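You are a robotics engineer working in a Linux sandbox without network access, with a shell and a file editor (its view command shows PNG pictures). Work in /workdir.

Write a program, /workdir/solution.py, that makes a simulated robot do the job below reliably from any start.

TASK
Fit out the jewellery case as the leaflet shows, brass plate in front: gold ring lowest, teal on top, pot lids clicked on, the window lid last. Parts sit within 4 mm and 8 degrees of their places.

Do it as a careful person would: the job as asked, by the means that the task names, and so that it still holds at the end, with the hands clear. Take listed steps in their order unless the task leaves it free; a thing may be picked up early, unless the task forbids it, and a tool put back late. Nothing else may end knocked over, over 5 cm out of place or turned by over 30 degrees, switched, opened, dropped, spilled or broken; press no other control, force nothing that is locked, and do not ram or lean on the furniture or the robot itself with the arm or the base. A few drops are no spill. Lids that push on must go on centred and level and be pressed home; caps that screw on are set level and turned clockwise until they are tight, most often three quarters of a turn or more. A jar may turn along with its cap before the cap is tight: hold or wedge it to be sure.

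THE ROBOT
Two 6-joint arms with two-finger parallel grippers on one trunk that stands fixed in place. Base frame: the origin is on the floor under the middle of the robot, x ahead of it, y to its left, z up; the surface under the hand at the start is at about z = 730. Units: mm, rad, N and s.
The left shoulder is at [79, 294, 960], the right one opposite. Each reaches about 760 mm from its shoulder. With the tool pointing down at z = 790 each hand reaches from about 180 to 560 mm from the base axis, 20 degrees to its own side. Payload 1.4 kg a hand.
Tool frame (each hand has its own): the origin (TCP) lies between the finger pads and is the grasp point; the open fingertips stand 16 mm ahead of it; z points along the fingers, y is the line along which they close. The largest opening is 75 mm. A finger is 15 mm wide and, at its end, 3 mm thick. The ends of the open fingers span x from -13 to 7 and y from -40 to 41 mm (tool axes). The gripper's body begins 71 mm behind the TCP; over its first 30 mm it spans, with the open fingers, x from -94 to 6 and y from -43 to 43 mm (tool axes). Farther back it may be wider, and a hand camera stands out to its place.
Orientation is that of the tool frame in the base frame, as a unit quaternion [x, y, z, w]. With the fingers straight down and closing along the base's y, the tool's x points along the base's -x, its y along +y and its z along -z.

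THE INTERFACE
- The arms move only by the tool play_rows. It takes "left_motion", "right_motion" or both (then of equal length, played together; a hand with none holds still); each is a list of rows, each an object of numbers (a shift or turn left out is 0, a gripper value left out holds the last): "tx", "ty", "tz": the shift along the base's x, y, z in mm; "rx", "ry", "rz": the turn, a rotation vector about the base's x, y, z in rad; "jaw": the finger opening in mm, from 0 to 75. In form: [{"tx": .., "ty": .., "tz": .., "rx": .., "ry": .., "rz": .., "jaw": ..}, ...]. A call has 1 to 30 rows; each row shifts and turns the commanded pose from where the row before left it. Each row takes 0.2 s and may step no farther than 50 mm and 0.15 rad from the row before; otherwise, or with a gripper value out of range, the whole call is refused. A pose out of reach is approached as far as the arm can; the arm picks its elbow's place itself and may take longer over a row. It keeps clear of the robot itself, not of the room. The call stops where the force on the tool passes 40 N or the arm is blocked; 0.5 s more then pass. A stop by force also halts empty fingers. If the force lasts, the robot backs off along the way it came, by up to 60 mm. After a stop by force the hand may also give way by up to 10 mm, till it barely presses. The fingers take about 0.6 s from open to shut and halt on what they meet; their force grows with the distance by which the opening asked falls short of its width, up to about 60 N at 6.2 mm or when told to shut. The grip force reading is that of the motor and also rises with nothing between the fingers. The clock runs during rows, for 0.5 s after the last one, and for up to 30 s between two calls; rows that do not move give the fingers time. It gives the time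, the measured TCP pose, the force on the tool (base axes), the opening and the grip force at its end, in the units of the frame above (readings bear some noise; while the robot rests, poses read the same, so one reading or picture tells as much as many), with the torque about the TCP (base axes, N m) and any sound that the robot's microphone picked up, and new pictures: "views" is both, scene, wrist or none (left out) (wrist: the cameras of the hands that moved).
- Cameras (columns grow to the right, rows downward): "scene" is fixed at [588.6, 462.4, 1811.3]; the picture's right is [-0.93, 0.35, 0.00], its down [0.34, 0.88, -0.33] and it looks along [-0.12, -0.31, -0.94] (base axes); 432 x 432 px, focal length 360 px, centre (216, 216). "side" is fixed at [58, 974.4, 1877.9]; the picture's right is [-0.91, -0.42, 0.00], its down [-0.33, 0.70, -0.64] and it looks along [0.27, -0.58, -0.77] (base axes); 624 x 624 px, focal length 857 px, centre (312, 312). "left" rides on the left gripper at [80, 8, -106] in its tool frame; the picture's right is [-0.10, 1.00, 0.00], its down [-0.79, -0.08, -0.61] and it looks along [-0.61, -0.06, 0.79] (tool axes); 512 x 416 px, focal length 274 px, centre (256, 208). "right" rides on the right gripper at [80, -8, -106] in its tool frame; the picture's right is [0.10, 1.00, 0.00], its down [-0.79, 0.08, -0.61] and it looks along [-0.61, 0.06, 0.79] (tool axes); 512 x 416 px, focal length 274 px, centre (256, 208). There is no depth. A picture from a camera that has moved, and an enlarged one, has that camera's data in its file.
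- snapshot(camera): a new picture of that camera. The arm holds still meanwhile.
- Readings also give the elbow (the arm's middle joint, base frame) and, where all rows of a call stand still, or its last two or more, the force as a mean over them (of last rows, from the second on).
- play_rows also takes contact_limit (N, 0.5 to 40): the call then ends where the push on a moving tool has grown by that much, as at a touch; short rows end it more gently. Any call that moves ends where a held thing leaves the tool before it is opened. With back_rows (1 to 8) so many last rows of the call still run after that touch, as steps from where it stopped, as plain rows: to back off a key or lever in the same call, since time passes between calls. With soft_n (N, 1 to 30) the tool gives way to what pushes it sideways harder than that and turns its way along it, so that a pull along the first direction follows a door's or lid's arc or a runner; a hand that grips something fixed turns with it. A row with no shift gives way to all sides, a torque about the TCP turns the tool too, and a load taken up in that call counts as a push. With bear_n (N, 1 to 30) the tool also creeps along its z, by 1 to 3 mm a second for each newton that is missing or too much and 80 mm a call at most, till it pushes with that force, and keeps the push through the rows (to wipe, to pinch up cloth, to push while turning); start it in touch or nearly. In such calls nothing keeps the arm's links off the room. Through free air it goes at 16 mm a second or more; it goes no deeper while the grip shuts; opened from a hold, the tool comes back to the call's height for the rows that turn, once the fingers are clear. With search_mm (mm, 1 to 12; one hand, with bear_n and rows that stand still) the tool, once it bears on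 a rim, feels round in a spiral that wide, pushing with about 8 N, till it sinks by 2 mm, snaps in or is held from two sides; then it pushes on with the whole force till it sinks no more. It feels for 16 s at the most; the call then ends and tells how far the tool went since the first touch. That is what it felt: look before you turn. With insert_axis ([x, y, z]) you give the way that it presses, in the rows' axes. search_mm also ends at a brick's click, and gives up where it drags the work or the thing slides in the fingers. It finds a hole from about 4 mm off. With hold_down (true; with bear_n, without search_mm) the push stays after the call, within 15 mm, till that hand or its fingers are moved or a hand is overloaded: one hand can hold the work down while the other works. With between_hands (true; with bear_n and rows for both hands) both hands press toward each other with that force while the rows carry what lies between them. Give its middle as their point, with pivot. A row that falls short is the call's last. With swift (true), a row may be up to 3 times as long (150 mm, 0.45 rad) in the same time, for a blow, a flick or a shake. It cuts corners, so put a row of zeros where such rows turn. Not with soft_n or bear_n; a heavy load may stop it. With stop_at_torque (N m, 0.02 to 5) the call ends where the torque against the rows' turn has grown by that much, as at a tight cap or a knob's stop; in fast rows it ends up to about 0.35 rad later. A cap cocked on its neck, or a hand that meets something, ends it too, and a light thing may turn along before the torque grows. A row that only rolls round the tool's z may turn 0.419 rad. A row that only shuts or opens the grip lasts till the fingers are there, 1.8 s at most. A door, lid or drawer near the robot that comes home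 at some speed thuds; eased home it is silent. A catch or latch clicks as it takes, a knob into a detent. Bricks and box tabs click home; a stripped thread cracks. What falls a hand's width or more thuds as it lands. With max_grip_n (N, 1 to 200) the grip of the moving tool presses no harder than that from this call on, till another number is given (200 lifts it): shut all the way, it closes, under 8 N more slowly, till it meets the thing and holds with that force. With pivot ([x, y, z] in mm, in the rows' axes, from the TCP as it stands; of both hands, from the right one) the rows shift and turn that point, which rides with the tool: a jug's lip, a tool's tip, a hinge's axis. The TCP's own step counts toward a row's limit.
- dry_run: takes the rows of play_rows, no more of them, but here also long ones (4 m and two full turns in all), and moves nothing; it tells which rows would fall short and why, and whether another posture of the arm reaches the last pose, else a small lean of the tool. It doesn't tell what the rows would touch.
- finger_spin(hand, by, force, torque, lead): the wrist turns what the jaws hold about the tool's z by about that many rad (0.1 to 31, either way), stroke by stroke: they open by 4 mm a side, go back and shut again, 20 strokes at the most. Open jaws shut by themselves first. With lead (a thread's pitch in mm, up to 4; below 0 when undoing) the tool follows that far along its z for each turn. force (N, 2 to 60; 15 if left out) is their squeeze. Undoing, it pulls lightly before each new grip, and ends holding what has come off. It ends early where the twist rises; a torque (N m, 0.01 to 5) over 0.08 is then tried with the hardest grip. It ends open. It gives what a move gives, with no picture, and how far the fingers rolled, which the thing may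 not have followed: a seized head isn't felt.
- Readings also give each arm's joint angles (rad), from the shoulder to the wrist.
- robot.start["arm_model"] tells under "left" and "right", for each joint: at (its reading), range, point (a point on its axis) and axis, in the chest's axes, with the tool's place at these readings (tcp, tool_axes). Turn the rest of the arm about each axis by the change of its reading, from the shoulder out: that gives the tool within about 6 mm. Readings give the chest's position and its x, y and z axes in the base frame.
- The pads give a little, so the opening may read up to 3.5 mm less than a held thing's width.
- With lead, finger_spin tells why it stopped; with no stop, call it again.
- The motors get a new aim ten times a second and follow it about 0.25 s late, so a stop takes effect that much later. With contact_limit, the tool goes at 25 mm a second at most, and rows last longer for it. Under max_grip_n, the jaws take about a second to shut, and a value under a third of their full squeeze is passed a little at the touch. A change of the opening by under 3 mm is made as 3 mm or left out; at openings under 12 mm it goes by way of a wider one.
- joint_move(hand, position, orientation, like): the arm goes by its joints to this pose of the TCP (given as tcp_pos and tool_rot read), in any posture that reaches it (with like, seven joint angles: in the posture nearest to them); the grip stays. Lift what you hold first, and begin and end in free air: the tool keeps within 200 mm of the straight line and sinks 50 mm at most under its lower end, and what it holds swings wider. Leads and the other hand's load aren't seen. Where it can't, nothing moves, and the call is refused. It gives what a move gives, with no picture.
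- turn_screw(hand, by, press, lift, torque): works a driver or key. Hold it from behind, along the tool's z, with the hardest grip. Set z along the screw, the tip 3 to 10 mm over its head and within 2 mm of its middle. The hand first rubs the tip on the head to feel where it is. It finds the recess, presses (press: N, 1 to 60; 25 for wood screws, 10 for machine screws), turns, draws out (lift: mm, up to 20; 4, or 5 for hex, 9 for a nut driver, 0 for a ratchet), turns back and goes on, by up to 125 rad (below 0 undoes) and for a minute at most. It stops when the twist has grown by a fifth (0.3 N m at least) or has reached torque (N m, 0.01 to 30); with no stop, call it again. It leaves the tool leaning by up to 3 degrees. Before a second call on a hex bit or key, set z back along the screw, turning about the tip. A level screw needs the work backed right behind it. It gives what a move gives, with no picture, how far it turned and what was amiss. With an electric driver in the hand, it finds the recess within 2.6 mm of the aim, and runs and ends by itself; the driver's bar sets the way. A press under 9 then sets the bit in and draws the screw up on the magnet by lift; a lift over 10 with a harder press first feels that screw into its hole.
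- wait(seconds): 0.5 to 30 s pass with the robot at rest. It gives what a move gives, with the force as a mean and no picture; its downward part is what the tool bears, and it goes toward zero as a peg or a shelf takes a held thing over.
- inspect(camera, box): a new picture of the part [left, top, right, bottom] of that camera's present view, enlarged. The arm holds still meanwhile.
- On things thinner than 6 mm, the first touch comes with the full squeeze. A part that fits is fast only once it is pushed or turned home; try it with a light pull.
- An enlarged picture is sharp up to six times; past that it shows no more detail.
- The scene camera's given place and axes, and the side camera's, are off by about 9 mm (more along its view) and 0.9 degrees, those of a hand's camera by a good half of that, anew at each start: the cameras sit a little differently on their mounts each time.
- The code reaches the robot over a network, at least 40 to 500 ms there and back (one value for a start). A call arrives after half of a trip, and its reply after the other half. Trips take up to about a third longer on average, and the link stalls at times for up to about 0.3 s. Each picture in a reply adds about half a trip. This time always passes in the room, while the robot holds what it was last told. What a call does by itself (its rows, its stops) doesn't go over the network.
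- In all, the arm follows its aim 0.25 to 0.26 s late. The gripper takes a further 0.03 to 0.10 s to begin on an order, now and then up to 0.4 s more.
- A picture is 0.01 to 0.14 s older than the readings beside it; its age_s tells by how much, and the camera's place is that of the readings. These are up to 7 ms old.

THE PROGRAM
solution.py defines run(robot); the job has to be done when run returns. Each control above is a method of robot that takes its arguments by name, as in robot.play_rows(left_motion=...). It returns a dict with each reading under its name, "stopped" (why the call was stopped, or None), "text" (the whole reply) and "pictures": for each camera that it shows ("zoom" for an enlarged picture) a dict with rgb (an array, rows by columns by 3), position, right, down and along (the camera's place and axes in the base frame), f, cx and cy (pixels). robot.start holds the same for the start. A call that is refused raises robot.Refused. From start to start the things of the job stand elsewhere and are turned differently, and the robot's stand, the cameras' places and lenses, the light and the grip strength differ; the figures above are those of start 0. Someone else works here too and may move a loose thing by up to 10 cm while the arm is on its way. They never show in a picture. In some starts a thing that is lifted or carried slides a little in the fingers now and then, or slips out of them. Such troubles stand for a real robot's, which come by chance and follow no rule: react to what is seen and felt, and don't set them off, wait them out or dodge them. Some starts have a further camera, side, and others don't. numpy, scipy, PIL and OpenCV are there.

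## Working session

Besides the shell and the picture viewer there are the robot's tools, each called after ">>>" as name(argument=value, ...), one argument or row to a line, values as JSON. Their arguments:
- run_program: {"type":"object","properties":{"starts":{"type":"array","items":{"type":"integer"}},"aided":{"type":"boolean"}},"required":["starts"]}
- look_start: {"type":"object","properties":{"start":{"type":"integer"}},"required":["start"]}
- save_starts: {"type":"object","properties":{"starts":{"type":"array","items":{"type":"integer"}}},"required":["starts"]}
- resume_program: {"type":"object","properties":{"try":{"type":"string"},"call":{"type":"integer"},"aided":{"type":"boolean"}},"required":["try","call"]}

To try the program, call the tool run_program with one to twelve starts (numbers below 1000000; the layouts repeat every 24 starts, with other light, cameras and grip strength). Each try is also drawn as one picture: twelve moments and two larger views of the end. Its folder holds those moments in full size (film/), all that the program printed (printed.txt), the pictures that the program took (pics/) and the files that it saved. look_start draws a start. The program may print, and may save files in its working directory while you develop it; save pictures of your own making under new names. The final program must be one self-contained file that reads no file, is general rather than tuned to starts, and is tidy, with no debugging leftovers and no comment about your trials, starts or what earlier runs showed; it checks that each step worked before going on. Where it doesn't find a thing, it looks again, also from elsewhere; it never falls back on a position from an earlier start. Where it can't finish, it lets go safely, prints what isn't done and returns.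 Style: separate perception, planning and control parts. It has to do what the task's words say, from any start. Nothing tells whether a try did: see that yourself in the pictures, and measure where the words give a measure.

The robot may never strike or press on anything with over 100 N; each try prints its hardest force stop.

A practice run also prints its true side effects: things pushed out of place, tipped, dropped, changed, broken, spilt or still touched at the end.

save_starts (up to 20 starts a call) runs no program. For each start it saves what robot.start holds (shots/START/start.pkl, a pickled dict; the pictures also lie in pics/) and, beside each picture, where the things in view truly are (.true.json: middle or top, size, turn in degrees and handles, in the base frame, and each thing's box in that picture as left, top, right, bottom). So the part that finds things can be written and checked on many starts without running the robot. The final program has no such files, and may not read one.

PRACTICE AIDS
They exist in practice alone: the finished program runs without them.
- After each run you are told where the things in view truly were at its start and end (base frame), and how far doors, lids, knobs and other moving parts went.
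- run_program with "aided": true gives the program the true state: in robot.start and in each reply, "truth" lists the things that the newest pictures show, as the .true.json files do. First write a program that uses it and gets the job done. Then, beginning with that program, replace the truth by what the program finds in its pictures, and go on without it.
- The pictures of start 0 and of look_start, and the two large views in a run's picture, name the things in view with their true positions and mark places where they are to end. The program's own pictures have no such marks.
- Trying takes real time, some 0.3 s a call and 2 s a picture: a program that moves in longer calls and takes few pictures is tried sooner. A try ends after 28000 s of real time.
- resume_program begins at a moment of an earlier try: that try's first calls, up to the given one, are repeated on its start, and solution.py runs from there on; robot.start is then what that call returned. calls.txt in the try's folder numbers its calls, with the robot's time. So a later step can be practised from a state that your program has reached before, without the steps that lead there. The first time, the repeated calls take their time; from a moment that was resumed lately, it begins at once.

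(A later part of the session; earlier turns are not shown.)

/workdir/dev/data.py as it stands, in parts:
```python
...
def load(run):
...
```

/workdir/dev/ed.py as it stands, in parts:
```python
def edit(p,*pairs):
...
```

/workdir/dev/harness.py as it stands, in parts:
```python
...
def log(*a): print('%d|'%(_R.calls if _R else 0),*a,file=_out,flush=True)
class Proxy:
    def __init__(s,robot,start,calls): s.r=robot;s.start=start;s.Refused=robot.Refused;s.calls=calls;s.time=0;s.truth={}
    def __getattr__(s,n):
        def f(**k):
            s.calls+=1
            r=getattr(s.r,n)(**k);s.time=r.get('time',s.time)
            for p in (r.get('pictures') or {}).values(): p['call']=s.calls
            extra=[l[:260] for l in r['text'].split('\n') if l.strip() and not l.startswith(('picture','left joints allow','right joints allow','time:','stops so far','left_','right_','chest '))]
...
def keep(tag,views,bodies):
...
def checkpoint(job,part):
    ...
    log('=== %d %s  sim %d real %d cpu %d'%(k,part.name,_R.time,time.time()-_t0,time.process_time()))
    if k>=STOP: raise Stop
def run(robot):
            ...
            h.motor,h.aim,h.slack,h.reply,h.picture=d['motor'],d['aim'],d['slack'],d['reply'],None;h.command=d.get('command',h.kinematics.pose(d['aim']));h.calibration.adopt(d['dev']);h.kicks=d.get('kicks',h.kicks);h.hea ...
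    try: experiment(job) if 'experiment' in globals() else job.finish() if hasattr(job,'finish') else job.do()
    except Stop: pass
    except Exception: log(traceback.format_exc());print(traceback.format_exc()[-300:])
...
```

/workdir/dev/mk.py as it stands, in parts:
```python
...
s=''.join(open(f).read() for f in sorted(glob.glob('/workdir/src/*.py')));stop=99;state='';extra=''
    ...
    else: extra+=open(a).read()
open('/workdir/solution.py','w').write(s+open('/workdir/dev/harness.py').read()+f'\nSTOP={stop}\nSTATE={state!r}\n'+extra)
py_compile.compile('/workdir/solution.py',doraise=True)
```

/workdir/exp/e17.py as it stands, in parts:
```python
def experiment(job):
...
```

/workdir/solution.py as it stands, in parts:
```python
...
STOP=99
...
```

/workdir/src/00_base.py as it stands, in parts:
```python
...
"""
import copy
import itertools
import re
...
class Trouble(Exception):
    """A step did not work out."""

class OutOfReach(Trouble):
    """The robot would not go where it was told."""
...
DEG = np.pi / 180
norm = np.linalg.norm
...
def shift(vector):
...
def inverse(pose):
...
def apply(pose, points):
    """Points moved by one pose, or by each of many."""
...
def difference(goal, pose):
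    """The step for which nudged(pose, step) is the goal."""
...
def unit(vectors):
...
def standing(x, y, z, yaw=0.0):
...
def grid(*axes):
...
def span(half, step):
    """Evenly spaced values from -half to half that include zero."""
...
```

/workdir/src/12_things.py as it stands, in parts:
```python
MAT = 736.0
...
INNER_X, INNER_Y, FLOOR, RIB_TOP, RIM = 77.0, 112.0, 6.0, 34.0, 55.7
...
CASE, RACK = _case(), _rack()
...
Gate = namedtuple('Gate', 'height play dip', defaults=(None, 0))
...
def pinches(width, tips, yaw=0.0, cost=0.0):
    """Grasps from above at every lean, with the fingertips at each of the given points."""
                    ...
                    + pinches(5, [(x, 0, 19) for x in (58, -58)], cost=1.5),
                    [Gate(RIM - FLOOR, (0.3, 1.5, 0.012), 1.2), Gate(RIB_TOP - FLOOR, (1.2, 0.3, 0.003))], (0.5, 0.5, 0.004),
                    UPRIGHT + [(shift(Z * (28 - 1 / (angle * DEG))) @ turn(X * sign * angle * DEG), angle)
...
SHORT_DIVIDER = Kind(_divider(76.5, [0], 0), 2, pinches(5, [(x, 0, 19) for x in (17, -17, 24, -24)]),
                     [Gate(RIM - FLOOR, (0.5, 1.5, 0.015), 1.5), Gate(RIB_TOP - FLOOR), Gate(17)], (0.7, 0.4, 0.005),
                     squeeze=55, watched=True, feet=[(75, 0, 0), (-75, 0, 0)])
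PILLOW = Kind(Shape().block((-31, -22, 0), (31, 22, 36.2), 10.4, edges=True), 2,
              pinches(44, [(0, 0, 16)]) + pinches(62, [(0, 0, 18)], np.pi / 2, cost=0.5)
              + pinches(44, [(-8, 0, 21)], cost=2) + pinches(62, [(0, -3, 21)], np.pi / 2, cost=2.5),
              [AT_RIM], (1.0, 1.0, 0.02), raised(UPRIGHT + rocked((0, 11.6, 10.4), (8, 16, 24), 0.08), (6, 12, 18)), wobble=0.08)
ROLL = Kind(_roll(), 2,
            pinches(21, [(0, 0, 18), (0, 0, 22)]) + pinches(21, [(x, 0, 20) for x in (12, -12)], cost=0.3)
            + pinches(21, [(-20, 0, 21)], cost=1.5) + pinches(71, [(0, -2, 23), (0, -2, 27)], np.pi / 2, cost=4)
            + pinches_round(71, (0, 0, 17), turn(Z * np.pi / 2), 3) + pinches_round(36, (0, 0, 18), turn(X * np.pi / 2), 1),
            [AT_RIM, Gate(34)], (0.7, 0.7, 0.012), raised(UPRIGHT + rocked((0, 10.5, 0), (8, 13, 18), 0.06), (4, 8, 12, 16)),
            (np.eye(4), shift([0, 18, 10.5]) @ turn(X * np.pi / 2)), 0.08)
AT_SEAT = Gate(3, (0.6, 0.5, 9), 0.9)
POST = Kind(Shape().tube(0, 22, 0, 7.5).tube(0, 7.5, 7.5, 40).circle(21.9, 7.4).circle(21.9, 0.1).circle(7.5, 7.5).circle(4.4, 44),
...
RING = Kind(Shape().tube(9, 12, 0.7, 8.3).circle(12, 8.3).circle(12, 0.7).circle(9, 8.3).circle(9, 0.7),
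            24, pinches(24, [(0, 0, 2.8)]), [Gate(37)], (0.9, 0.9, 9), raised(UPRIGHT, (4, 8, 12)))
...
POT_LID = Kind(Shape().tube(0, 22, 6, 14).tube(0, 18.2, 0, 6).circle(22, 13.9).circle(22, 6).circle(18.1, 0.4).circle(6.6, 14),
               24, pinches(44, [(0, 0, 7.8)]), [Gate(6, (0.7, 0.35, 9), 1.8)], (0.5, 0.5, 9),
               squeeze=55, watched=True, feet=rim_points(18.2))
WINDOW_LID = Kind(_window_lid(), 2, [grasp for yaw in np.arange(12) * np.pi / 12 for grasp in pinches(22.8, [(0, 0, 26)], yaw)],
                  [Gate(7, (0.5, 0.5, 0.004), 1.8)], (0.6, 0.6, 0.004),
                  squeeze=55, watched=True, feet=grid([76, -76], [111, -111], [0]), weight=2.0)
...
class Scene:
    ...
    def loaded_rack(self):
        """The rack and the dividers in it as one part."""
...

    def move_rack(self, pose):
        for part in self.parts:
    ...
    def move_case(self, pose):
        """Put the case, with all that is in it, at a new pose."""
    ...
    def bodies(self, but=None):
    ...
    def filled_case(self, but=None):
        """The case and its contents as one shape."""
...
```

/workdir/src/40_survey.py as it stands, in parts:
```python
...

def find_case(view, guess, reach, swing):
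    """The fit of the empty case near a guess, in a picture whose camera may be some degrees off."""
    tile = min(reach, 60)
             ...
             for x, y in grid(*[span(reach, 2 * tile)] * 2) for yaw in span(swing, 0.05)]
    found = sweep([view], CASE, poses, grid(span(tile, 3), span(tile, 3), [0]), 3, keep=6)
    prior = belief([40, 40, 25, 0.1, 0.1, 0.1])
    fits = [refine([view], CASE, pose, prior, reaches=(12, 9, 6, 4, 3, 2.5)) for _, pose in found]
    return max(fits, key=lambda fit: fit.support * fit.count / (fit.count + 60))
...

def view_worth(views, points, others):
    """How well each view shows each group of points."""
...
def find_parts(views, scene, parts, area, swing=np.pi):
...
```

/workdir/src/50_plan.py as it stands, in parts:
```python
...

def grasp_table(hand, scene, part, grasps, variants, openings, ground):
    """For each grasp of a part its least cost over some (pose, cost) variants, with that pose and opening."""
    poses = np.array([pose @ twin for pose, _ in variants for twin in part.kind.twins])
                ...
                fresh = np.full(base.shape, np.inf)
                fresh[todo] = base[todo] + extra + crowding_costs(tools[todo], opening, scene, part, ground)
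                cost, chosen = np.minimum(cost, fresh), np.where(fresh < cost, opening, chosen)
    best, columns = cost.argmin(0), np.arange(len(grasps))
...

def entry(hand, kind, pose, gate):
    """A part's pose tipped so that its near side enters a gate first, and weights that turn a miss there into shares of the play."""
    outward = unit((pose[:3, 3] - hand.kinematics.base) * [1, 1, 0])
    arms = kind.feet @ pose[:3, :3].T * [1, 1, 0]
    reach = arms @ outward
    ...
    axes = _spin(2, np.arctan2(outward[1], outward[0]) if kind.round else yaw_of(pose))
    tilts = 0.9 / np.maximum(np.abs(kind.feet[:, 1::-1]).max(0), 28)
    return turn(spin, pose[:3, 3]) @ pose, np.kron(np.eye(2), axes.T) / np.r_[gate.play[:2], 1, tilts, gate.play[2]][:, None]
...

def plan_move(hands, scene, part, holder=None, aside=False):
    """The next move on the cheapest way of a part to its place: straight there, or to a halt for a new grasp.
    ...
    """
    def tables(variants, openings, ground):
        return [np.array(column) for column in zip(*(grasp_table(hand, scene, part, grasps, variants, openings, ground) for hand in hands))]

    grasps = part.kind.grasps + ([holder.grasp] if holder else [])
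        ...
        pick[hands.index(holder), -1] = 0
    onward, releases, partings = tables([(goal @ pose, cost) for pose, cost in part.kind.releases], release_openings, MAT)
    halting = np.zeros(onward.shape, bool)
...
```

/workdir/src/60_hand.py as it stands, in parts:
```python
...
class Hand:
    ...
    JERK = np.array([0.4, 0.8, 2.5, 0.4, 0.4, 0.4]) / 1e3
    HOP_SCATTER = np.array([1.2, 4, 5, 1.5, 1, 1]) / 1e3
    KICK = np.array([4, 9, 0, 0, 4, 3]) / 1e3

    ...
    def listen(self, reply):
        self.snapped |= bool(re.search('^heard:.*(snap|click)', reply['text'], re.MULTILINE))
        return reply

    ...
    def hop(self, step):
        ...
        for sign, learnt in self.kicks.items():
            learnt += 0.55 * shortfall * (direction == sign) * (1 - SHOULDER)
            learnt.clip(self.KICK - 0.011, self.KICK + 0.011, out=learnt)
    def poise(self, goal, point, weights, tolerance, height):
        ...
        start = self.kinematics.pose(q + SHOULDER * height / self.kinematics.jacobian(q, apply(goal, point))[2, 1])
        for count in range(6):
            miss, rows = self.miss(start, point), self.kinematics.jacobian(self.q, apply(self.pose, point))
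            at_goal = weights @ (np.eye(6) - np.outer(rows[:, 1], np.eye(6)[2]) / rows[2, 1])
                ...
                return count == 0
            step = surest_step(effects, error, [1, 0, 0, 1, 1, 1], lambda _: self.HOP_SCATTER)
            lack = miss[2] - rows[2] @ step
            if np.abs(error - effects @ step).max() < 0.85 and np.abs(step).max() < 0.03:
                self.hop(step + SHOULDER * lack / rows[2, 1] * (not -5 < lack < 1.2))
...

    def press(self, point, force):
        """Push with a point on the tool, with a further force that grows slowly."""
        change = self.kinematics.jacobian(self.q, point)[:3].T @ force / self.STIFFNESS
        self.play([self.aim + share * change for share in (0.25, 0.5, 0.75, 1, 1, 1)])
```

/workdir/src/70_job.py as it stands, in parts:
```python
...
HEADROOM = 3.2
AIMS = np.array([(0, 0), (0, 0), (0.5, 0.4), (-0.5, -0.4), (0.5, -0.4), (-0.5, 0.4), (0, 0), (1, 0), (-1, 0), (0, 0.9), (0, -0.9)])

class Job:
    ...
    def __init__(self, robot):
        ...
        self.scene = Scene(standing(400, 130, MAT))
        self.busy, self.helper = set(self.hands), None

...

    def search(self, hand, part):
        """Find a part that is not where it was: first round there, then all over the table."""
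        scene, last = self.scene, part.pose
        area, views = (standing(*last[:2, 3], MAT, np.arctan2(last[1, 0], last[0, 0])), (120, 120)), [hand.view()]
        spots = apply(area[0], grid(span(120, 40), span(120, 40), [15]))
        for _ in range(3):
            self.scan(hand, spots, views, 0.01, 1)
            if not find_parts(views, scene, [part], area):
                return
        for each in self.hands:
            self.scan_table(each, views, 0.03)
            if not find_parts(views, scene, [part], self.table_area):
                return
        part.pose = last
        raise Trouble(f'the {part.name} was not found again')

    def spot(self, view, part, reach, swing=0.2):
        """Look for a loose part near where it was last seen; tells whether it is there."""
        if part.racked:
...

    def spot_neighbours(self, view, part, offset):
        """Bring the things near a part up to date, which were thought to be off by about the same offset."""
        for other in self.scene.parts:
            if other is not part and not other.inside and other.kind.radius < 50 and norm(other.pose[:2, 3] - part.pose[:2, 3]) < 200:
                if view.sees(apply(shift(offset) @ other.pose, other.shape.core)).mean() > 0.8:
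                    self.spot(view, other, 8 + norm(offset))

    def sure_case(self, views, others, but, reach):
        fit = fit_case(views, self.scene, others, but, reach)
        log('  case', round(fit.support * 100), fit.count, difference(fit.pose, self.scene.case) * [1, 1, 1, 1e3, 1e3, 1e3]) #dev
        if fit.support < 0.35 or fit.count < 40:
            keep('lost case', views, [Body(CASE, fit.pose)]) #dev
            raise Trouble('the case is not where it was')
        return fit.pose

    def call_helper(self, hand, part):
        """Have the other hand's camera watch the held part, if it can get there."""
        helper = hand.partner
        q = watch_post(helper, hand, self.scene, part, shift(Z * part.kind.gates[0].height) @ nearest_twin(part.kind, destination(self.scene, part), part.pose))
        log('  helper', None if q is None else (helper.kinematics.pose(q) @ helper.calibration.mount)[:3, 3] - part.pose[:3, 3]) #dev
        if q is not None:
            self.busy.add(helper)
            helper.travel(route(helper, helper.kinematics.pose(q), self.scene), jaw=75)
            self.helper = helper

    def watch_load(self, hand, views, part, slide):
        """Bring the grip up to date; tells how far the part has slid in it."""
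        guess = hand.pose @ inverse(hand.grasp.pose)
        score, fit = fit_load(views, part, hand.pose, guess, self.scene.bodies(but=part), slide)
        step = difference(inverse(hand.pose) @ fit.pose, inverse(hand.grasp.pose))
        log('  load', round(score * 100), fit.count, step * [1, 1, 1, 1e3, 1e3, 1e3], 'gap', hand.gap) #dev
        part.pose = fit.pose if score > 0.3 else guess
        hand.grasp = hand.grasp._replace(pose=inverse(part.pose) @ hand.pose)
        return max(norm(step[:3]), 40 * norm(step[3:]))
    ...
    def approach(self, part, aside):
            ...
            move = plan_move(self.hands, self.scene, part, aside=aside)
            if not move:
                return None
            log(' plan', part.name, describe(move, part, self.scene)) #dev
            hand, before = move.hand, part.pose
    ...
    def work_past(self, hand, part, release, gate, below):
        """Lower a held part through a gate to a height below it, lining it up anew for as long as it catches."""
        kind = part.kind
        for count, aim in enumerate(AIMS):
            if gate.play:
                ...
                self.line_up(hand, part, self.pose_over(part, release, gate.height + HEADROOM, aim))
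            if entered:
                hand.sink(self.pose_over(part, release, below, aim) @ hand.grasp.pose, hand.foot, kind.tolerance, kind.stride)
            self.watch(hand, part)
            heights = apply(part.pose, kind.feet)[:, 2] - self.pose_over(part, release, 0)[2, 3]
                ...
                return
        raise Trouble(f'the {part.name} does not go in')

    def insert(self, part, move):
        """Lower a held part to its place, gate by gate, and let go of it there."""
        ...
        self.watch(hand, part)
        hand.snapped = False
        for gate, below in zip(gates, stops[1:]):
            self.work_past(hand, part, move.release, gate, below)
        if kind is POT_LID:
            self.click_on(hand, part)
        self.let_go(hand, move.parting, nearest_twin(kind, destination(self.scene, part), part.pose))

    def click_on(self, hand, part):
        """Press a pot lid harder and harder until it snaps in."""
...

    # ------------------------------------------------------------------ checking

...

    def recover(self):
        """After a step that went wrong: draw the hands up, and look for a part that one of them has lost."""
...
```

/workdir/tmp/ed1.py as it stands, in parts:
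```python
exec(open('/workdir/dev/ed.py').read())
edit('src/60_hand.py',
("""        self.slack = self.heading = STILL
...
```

```bash
cd /workdir && cat > tmp/e2.py <<'E'
exec(open('/workdir/dev/ed.py').read())
edit('src/12_things.py',
("Gate(RIM - FLOOR, (0.3, 1.5, 0.012), 1.2), Gate(RIB_TOP - FLOOR, (1.2, 0.3, 0.003))","Gate(RIM - FLOOR, (0.35, 2, 0.02), 1.2), Gate(RIB_TOP - FLOOR, (1.5, 0.45, 0.003))"),
("Gate(RIM - FLOOR, (0.5, 1.5, 0.015), 1.5)","Gate(RIM - FLOOR, (0.6, 2, 0.025), 1.5)"),
("Gate(3, (0.6, 0.5, 9), 0.9)","Gate(3, (0.8, 0.6, 9), 0.9)"),
("Gate(6, (0.7, 0.35, 9), 1.8)","Gate(6, (0.7, 0.4, 9), 1.6)"),
("Gate(7, (0.5, 0.5, 0.004), 1.8)","Gate(7, (0.75, 0.6, 0.0045), 1.8)"))
edit('src/50_plan.py',
("    tilts = 0.9 / np.maximum(np.abs(kind.feet[:, 1::-1]).max(0), 28)","    tilts = 1.7 / np.maximum(np.abs(kind.feet[:, 1::-1]).max(0), 35)"),
("def grasp_table(hand, scene, part, grasps, variants, openings, ground):\n    \"\"\"For each grasp of a part its least cost over some (pose, cost) variants, with that pose and opening.\"\"\"",
 '''def sway(hand, kind, pose):
    """The motion that takes a part from its place to where it is when it has just swung in, near side first."""
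    gate = kind.gates[-1]
    if not gate.dip:
        return None
    return shift(gate.dip * Z - 2 * outward_of(hand, pose)) @ entry(hand, kind, pose, gate)[0] @ inverse(pose)


def grasp_table(hand, scene, part, grasps, variants, openings, ground, motion=None):
    """For each grasp of a part its least cost over some (pose, cost) variants, with that pose and opening.

    If a motion is given, there has to be room for that as well.
    """'''),
("""                fresh[todo] = base[todo] + extra + crowding_costs(tools[todo], opening, scene, part, ground)
""","""                crowding = crowding_costs(tools[todo], opening, scene, part, ground)
                if motion is not None:
                    crowding = np.maximum(crowding, crowding_costs(motion @ tools[todo], width, scene, part, ground))
                fresh[todo] = base[todo] + extra + crowding
"""),
("    outward = unit((pose[:3, 3] - hand.kinematics.base) * [1, 1, 0])\n","    outward = outward_of(hand, pose)\n"),
("def entry(",'''def outward_of(hand, pose):
    return unit((pose[:3, 3] - hand.kinematics.base) * [1, 1, 0])


def entry('''),
("""    def tables(variants, openings, ground):
        return [np.array(column) for column in zip(*(grasp_table(hand, scene, part, grasps, variants, openings, ground) for hand in hands))]
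""","""    def tables(variants, openings, ground, motions=(None, None)):
        rows = [grasp_table(hand, scene, part, grasps, variants, openings, ground, motion) for hand, motion in zip(hands, motions)]
        return [np.array(column) for column in zip(*rows)]
"""),
("for pose, cost in part.kind.releases], release_openings, MAT)","for pose, cost in part.kind.releases], release_openings, MAT,\n                                        [sway(hand, part.kind, goal) for hand in hands])"),
("def plan_move(",'''def plan_press(hands, scene, part):
    """The hand, and its tool pose, with which shut fingers press most squarely on the middle of a pot lid."""
    grasps, options = pinches(0, [(0, 0, 14)]), []
    for hand in hands:
        costs, poses, _ = grasp_table(hand, scene, part, grasps, [(destination(scene, part), 0.0)], lambda _: [(0, 0.0)], MAT)
        tools = poses @ np.array([grasp.pose for grasp in grasps])
        costs += 6 * (1 + tools[:, 2, 2])
        options.append((costs.min(), hand, tools[costs.argmin()]))
    return min(options, key=lambda option: option[0])[1:]


def plan_move('''))
edit('src/60_hand.py',
("KICK = np.array([4, 9, 0, 0, 4, 3])","KICK = np.array([4, 9, 0, 2.5, 5, 3])"),
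("HOP_SCATTER = np.array([1.2, 4, 5, 1.5, 1, 1])","HOP_SCATTER = np.array([1.0, 4, 5, 1.5, 1.2, 1.5])"),
("learnt += 0.55 * shortfall","learnt += 0.35 * shortfall"),
("""        self.snapped |= bool(re.search('^heard:.*(snap|click)', reply['text'], re.MULTILINE))
""","""        \"\"\"Note whether the last that was heard of a lid was its snapping on.\"\"\"
        for sound in re.findall('snap|click|pop', ' '.join(re.findall('^heard:.*', reply['text'], re.MULTILINE))):
            self.snapped = self.partner.snapped = sound != 'pop'
"""),
("        for count in range(6):\n            miss, rows","        for count in range(8):\n            miss, rows"),
("[1, 0, 0, 1, 1, 1], lambda _","[1, 0, 0, 1, 1, not self.load.kind.round], lambda _"),
("< 0.85 and np.abs(step).max() < 0.03:","< 0.95 and np.abs(step).max() < 0.03:"),
("""    def press(self, point, force):
        \"\"\"Push with a point on the tool, with a further force that grows slowly.\"\"\"
        change = self.kinematics.jacobian(self.q, point)[:3].T @ force / self.STIFFNESS
""","""    def press(self, force):
        \"\"\"Push down with the fingertips, with a further force that grows slowly; it leans half as much as they do.\"\"\"
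        push = force * unit(self.pose[:3, 2] - Z)
        change = self.kinematics.jacobian(self.q, apply(self.pose, Gripper.TIP * Z))[:3].T @ push / self.STIFFNESS
"""))
edit('src/70_job.py',
("(0.5, 0.4), (-0.5, -0.4), (0.5, -0.4), (-0.5, 0.4), (0, 0), (1, 0), (-1, 0), (0, 0.9), (0, -0.9)])","(0.5, 0.4), (-0.5, -0.4), (0, 0), (0.6, -0.5), (-0.6, 0.5)])"),
(("    def spot_neighbours(","    def call_helper("),'''    def spot_neighbours(self, view, part, offset):
        """Bring the things near a part up to date; they were thought to be off by about the same offset, or have been moved."""
        scene = self.scene
        for other in scene.parts:
            near = other is not part and not other.inside and other.kind.radius < 50 and norm(other.pose[:2, 3] - part.pose[:2, 3]) < 200
            if near and view.sees(apply(shift(offset) @ other.pose, other.shape.core), scene.bodies(but=other), 10).mean() > 0.8:
                last = other.pose
                if not self.spot(view, other, 8 + norm(offset)) and find_parts([view], scene, [other], surroundings(last)):
                    other.pose = last

    def sure_case(self, views, others, but, reach):
        fit = fit_case(views, self.scene, others, but, reach)
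        log('  case', round(fit.support * 100), fit.count, difference(fit.pose, self.scene.case) * [1, 1, 1, 1e3, 1e3, 1e3]) #dev
        if fit.support < 0.35 or fit.count < 40:
            keep('lost case', views, [Body(CASE, fit.pose)]) #dev
            raise CaseLost('the case is not where it was')
        return fit.pose

    def search_case(self):
        """Find the case again with a free hand's camera."""
        scene, known = self.scene, []
        spots = apply(scene.case, grid(span(120, 60), span(150, 75), [40]))
        for hand in [hand for hand in self.hands if not hand.grasp] * 2:
            q, _ = lookout(hand, scene, spots, known, MAT + 170)
            if q is not None:
                known.append(self.look_from(hand, q))
                fit = find_case(known[-1], scene.case, 110, 0.4, scene.filled_case())
                log('  search case', round(fit.support * 100), fit.count, difference(fit.pose, scene.case)) #dev
                if fit.support > 0.45 and fit.count > 150:
                    scene.move_case(standing(*fit.pose[:2, 3], scene.table[2, 3], np.arctan2(fit.pose[1, 0], fit.pose[0, 0])))
                    return

'''),
("        area, views = (standing(*last[:2, 3], MAT, np.arctan2(last[1, 0], last[0, 0])), (120, 120)), [hand.view()]","        area, views = surroundings(last), [hand.view()]"),
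("            if not move:\n                return None\n","            if not move:\n                return None\n"),
("""        kind = part.kind
        for count, aim in enumerate(AIMS):""","""        kind, strays = part.kind, 0
        for count, aim in enumerate(AIMS):"""),
("""            if entered:
                hand.sink(self.pose_over(part, release, below, aim) @ hand.grasp.pose, hand.foot, kind.tolerance, kind.stride)
""","""            if entered and not hand.snapped:
                hand.sink(self.pose_over(part, release, below, aim) @ hand.grasp.pose, hand.foot, kind.tolerance, kind.stride)
            if hand.snapped:
                return
"""),
("""                return
        raise Trouble(f'the {part.name} does not go in')
""","""                return
            strays += norm(difference(part.pose, self.pose_over(part, release, 0))[:2]) > 5
            if strays == 2:
                break
        part.failures.append((hand.side, self.pose_over(part, release, 0) @ hand.grasp.pose))
        raise Trouble(f'the {part.name} does not go in')
"""),
("""        hand.snapped = False
        for gate, below""","""        for gate, below"""),
("""        if kind is POT_LID:
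            self.click_on(hand, part)
""",""),
(("    def click_on(","    # ------------------------------------------------------------------ checking"),'''    def click_on(self, part):
        """Press a pot lid with shut fingers, harder and harder, unless it has snapped on; tells whether it has."""
        for _ in range(2):
            if self.hands[0].snapped:
                break
            hand, tool = plan_press(self.hands, self.scene, part)
            self.travel(hand, hover_over(tool), jaw=0, look=True)
            tool = inverse(part.pose) @ tool
            self.scene.move_case(self.sure_case([hand.view()], [], None, 12))
            tool = part.pose @ tool
            hand.go(straight(hand.pose, shift(9 * Z) @ tool), speed=14)
            hand.trim(shift(8 * Z) @ tool, Gripper.TIP * Z, [1.5, 1.5, 3, 0.05, 0.05, 0.1], 3)
            hand.sink(shift(-2 * Z) @ tool, Gripper.TIP * Z, [1.5, 1.5, 1, 0.05, 0.05, 0.1], 6)
            for _ in range(4):
                if not hand.snapped:
                    hand.press(5.5)
                    log('  pressed', hand.side, round(np.arccos(-tool[2, 2]) / DEG), hand.miss(tool, Gripper.TIP * Z)[:3], hand.force) #dev
            hand.rise()
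        return self.hands[0].snapped

'''),
(("    def recover(",None),'''    def recover(self, trouble):
        """After a step that went wrong: draw the hands up, and look for what has been lost."""
        for hand in self.busy - {self.helper}:
            lost = hand.load if hand.grasp and not hand.holding else None
            if lost:
                lost.pose, hand.grasp, hand.load = hand.pose @ inverse(hand.grasp.pose), None, None
            elif not hand.grasp and hand.gap < 70:
                hand.set_jaw(hand.gap + 10)
            hand.rise()
            if lost:
                log('LOST', lost.name, lost.pose[:3, 3]) #dev
                self.search(hand, lost)
        if isinstance(trouble, CaseLost):
            self.search_case()

    def may_stay(self, part, repairs):
        """Whether a part in the case sits well, or well enough if it has been put right before or cannot be."""
        error = self.examine(part)
        if error < GOOD or self.hands[0].snapped:
            return True
        return error < 1.1 and (repairs > 1 or not plan_move(self.hands, self.scene, part))

    def fit_in(self, part):
        """Bring a part to its place and see that it is there, trying again where something goes wrong."""
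        for hand in self.hands:
            hand.snapped = False
        repairs, trouble = 0, None
        for _ in range(12):
            try:
                if trouble:
                    self.recover(trouble)
                    trouble = None
                if part.inside:
                    if self.may_stay(part, repairs) and (part.kind is not POT_LID or self.click_on(part)):
                        return
                    repairs += 1
                self.move_part(part)
            except Trouble as caught:
                log('TROUBLE', caught) #dev
                trouble = caught
        raise Trouble(f'the {part.name} could not be brought to its place ({trouble or "it does not sit right"})')

    def review(self, parts):
        """Look at some parts in the case again, and put right those that have been disturbed."""
        for part in parts:
            try:
                disturbed = self.examine(part) > 1.1
            except Trouble:
                disturbed = True
            if disturbed:
                self.fit_in(part)

    def do(self):
        parts = self.scene.parts
        if self.scene.rack is None: #dev
            self.survey()
        for part in parts:
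            if part.inside: continue #dev
            checkpoint(self, part) #dev
            if part.kind is WINDOW_LID:
                top_ring = [other for other in parts if other.kind is RING][-1]
                self.review([other for other in parts if other.kind in (PILLOW, ROLL, POT_LID)] + [top_ring])
            self.fit_in(part)
            if part.kind is ROLL:
                self.review(part.onto)
            self.done.append(part)

    def withdraw(self):
        """Set down whatever is still held, and take the hands away from the table."""
        for hand in self.hands:
            with contextlib.suppress(Trouble):
                if hand.holding:
                    hand.rise()
                    self.move_part(hand.load, aside=True)
            with contextlib.suppress(Trouble):
                if hand.grasp:
                    hand.sink(shift(-200 * Z) @ hand.pose, hand.foot, [2, 2, 1, 0.05, 0.05, 0.05], 7)
                    self.let_go(hand, release_opening(hand.grasp.width), hand.pose @ inverse(hand.grasp.pose))
        for hand in list(self.busy):
            with contextlib.suppress(Trouble):
                self.park(hand)


def run(robot):
    job = Job(robot)
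    try:
        job.do()
    except Trouble as trouble:
        print(f'Stopped: {trouble}.')
        print('Not done: ' + ', '.join(part.name for part in job.scene.parts if part not in job.done) + '.')
    job.withdraw()
'''),
("self.busy, self.helper = set(self.hands), None","self.busy, self.helper, self.done = set(self.hands), None, []"))
edit('src/00_base.py',("import copy\n","import contextlib\nimport copy\n"),("class OutOfReach(",'''class CaseLost(Trouble):
    """The case was not seen where it was thought to be."""


class OutOfReach('''))
edit('src/40_survey.py',("def view_worth(",'''def surroundings(pose):
    """The area of the table, as a pose and half sizes, into which a thing may have been moved."""
    return standing(*pose[:2, 3], MAT, np.arctan2(pose[1, 0], pose[0, 0])), (120, 120)


def view_worth('''))
edit('src/22_calib.py',("def find_case(view, guess, reach, swing):","def find_case(view, guess, reach, swing, shape=CASE):"),
("The fit of the empty case near","The fit of the case near"),("sweep([view], CASE,","sweep([view], shape,"),("refine([view], CASE, pose, prior, reaches=(12","refine([view], shape, pose, prior, reaches=(12"))
edit('dev/harness.py',
("    try: experiment(job) if 'experiment' in globals() else job.finish() if hasattr(job,'finish') else job.do()\n    except Stop: pass",
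 """    try:
        if 'experiment' in globals(): experiment(job)
        else:
            try: job.do()
            except Trouble as t: log('GIVE UP',t);print('GIVE UP',t)
            job.withdraw()
    except Stop: print('dev stop')"""),
("            s.calls+=1\n","            s.calls+=1\n            if s.calls-s.mark>PARTCAP or time.time()-_t0>TIMECAP: log('CAP');raise Stop\n"),
("s.calls=calls;","s.calls=s.mark=calls;"),
("    if k>=STOP: raise Stop","    _R.mark=_R.calls\n    if k>=STOP: raise Stop"),
("class Proxy:","PARTCAP=330;TIMECAP=6000\nclass Proxy:"))
E
python3 tmp/e2.py && python3 dev/mk.py && grep -n "order_by_reach\|scene.parts\[k\]" src/*.py; cat dev/plan24.py | head -40
```

```text
exec(open('/workdir/dev/lib.py').read())
class FH:
    def __init__(s,st,side): s.side=side;s.kinematics=Kinematics(st,side)
def scene_of(n):
    st=pickle.load(open(f'/workdir/shots/{n}/start.pkl','rb'));T={}
    for f in glob.glob(f'/workdir/shots/{n}/pics/*.true.json'):
        for t in json.load(open(f))['things']: T[(t['name'],tuple(t['centre']))]=t
    T=list(T.values());c=[t for t in T if 'case' in t['name']][0]
    sc=Scene(standing(c['centre'][0]+1,c['centre'][1],MAT,(c['yaw']+90)*DEG))
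    sc.rack=Body(RACK,sc.case@shift([-150,280,0]))
    for p in sc.parts:
        if p.kind is POT_LID: p.pose=sc.case@shift([-150,{'red':-185,'green':-272,'white':-358}[p.colour],0]);continue
        key={'ring post':'post','ring roll':'roll'}.get(p.name,p.name).split()
        t=[t for t in T if all(k in t['name'].split() for k in key)]
        if not t: print('missing',p.name);p.pose=sc.case@shift([-100,-300,0]);continue
        t=t[0];T.remove(t);yaw=t['yaw']*DEG+(np.pi/2 if p.kind in(ROLL,WINDOW_LID) else 0)
        p.pose=standing(*t['centre'][:2],t['foot_top_z'][0],yaw);p.racked='divider' in p.name
        if p.kind is ROLL and t['foot_top_z'][1]-t['foot_top_z'][0]<28: p.pose=p.pose@ROLL.rests[1]
    return st,sc
def describe(m,p,sc):
    t=p.pose@m.start@m.grasp.pose;g=(m.release if m.halt else destination(sc,p)@m.release)
    rel='halt(%d,%d)t%d'%(*g[:2,3],tilt_of(g)/DEG) if m.halt else 'h%d t%d'%(lowest(p.shape,m.release)+.5,tilt_of(m.release)/DEG+.5)
    mis=min(norm(difference(m.start@tw,np.eye(4))[3:]) for tw in p.kind.twins)/DEG
    return '%s%s w%d o%d s%d/%d%s %s c%.1f'%(m.hand.side[0].upper(),'',m.grasp.width,m.opening,np.arccos(min(1,-t[2,2]))/DEG+.5,np.arccos(min(1,-(g@m.grasp.pose)[2,2]))/DEG+.5,' mis%d'%mis if mis>1 else '',rel,m.cost)
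if __name__=='__main__':
  verbose=len(sys.argv)<4
  for n in map(int,sys.argv[1:]):
    st,sc=scene_of(n);hands=[FH(st,s) for s in('left','right')];t0=time.time();out=[];cnt=0
    order_by_reach(hands,sc)
    for p in sc.parts:
        line=[];c0=0
        try:
            for k in range(5):
                m=plan_move(hands,sc,p)
                while not m:
                    b=find_blocker(hands,sc,p)
                    if not b: raise Trouble()
                    mb=plan_move(hands,sc,b,aside=True);line.append('ASIDE '+b.name+' '+describe(mb,b,sc));b.pose=mb.release;c0=50;m=plan_move(hands,sc,p)
                line.append(describe(m,p,sc));cnt+=1;c0=max(c0,m.cost-4*m.halt)
                if not m.halt: breakTraceback (most recent call last):
  File "/workdir/tmp/e2.py", line 261, in <module>
    edit('src/22_calib.py',("def find_case(view, guess, reach, swing):","def find_case(view, guess, reach, swing, shape=CASE):"),
    ~~~~^^^^^^^^^^^^^^^^^^^^^^^^^^^^^^^^^^^^^^^^^^^^^^^^^^^^^^^^^^^^^^^^^^^^^^^^^^^^^^^^^^^^^^^^^^^^^^^^^^^^^^^^^^^^^^^^^^^^^^^^^
    ("The fit of the empty case near","The fit of the case near"),("sweep([view], CASE,","sweep([view], shape,"),("refine([view], CASE, pose, prior, reaches=(12","refine([view], shape, pose, prior, reaches=(12"))
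    ^^^^^^^^^^^^^^^^^^^^^^^^^^^^^^^^^^^^^^^^^^^^^^^^^^^^^^^^^^^^^^^^^^^^^^^^^^^^^^^^^^^^^^^^^^^^^^^^^^^^^^^^^^^^^^^^^^^^^^^^^^^^^^^^^^^^^^^^^^^^^^^^^^^^^^^^^^^^^^^^^^^^^^^^^^^^^^^^^^^^^^^^^^^^^^^^^^^^^^^^^^^^^^^^
  File "<string>", line 7, in edit
AssertionError: ('/workdir/src/22_calib.py', 'def find_case(view, guess, reach, swing):')
```

```bash
cd /workdir && python3 - <<'E'
s=open('tmp/e2.py').read()
s="exec(open('/workdir/dev/ed.py').read())\n"+s[s.index("edit('src/22_calib.py',(\"def find_case"):].replace('src/22_calib.py','src/40_survey.py')
exec(s)
edit('src/70_job.py',(("    def search(","    def spot("),'''    def search(self, hand, part):
        """Find a part, or the rack with it, that is not where it was: first round there, then all over the table."""
        thing = self.scene.loaded_rack() if part.racked else part
        scene = self.scene.without_rack() if part.racked else self.scene
        last, views = thing.pose, [hand.view()]
        spots = apply(surroundings(last)[0], grid(span(120, 40), span(120, 40), [15]))
        for each in [None] * 3 + self.hands:
            if each:
                self.scan_table(each, views, 0.03)
            else:
                self.scan(hand, spots, views, 0.01, 1)
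            if not find_parts(views, scene, [thing], self.table_area if each else surroundings(last)):
                keep('found ' + part.name, views[-3:], [thing.body]) #dev
                return self.scene.move_rack(thing.pose) if part.racked else None
            thing.pose = last
        raise Trouble(f'the {part.name} was not found again')

'''))
edit('src/12_things.py',("    def move_rack(",'''    def without_rack(self):
        scene = copy.copy(self)
        scene.rack, scene.parts = None, [part for part in self.parts if not part.racked]
        return scene

    def move_rack('''))
E
python3 dev/mk.py && (time python3 dev/plan24.py 1 2 5 13 17 19 20 22 2>&1 | cut -c1-420)
```

```text
1 [545.  30.] 20 moves 46s

2 [546. 220.] 19 moves 22s

5 [595. 130.] 25 moves 43s
   ring roll: R w71 o75 s55/55 halt(410,245)t0 c20.2 | L w21 o41 s30/30 h16 t0 c7.7
13 [594. 123.] 26 moves 76s
   ring roll: R w36 o56 s30/30 halt(513,-272)t89 c15.4 | R w71 o75 s30/48 halt(405,216)t12 c10.5 | L w21 o41 s30/31 h0 t8 c1.5
17 [595.  88.] 23 moves 43s
   pillow: ASIDE white pot R w44 o64 s15/15 halt(485,-318)t0 c3.2 | R w62 o75 s50/50 mis10 halt(413,194)t0 c17.7 | L w44 o64 s30/38 h18 t24 c8.3
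19 [605. 118.] 24 moves 41s
   ring roll: R w21 o41 s55/55 mis10 halt(465,188)t0 c16.5 | L w21 o41 s30/30 h16 t0 c8.2
20 [545. 180.] 22 moves 41s
   ring roll: R w21 o41 s50/50 mis20 halt(360,280)t0 c16.8 | L w21 o41 s15/15 h16 t0 c6.4
22 [594. 125.] 22 moves 32s
   ring roll: R w21 o41 s40/38 mis14 halt(407,221)t0 c17.5 | L w21 o41 s30/30 h16 t0 c7.8
real	5m43.420s
user	6m31.925s
sys	0m2.806s
```

```bash
cd /workdir && cat > dev/lint.py <<'E'
import ast,builtins,sys,re,collections
src=open(sys.argv[1] if len(sys.argv)>1 else '/workdir/solution.py').read();t=ast.parse(src)
defs=set(dir(builtins));attrs=set()
for n in ast.walk(t):
    if isinstance(n,(ast.FunctionDef,ast.ClassDef)): defs.add(n.name);attrs.add(n.name)
    elif isinstance(n,ast.Name) and isinstance(n.ctx,ast.Store): defs.add(n.id);attrs.add(n.id)
    elif isinstance(n,ast.arg): defs.add(n.arg)
    elif isinstance(n,ast.alias): defs.add((n.asname or n.name).split('.')[0])
    elif isinstance(n,ast.ExceptHandler) and n.name: defs.add(n.name)
    elif isinstance(n,ast.Attribute) and isinstance(n.ctx,ast.Store): attrs.add(n.attr)
print('undefined',{n.id for n in ast.walk(t) if isinstance(n,ast.Name) and n.id not in defs})
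print('attrs',{n.attr for n in ast.walk(t) if isinstance(n,ast.Attribute) and isinstance(n.value,ast.Name) and n.value.id in('self','hand','scene','part','kind','view','other','gate','move') and n.attr not in attrs})
words=collections.Counter(re.findall(r'\w+',src))
print('unused',[n.name for n in ast.walk(t) if isinstance(n,(ast.FunctionDef,ast.ClassDef)) and words[n.name]<2]+[x.id for n in t.body if isinstance(n,ast.Assign) for x in ast.walk(n) if isinstance(x,ast.Name) and words[x.id]<2])
E
python3 dev/lint.py; free -m | head -2
```

```text
undefined {'experiment'}
attrs {'parting', 'dip', 'halt', '_replace'}
unused ['__getattr__', '_creeps']
               total        used        free      shared  buff/cache   available
Mem:            3984         371        3531          13         313        3613
```

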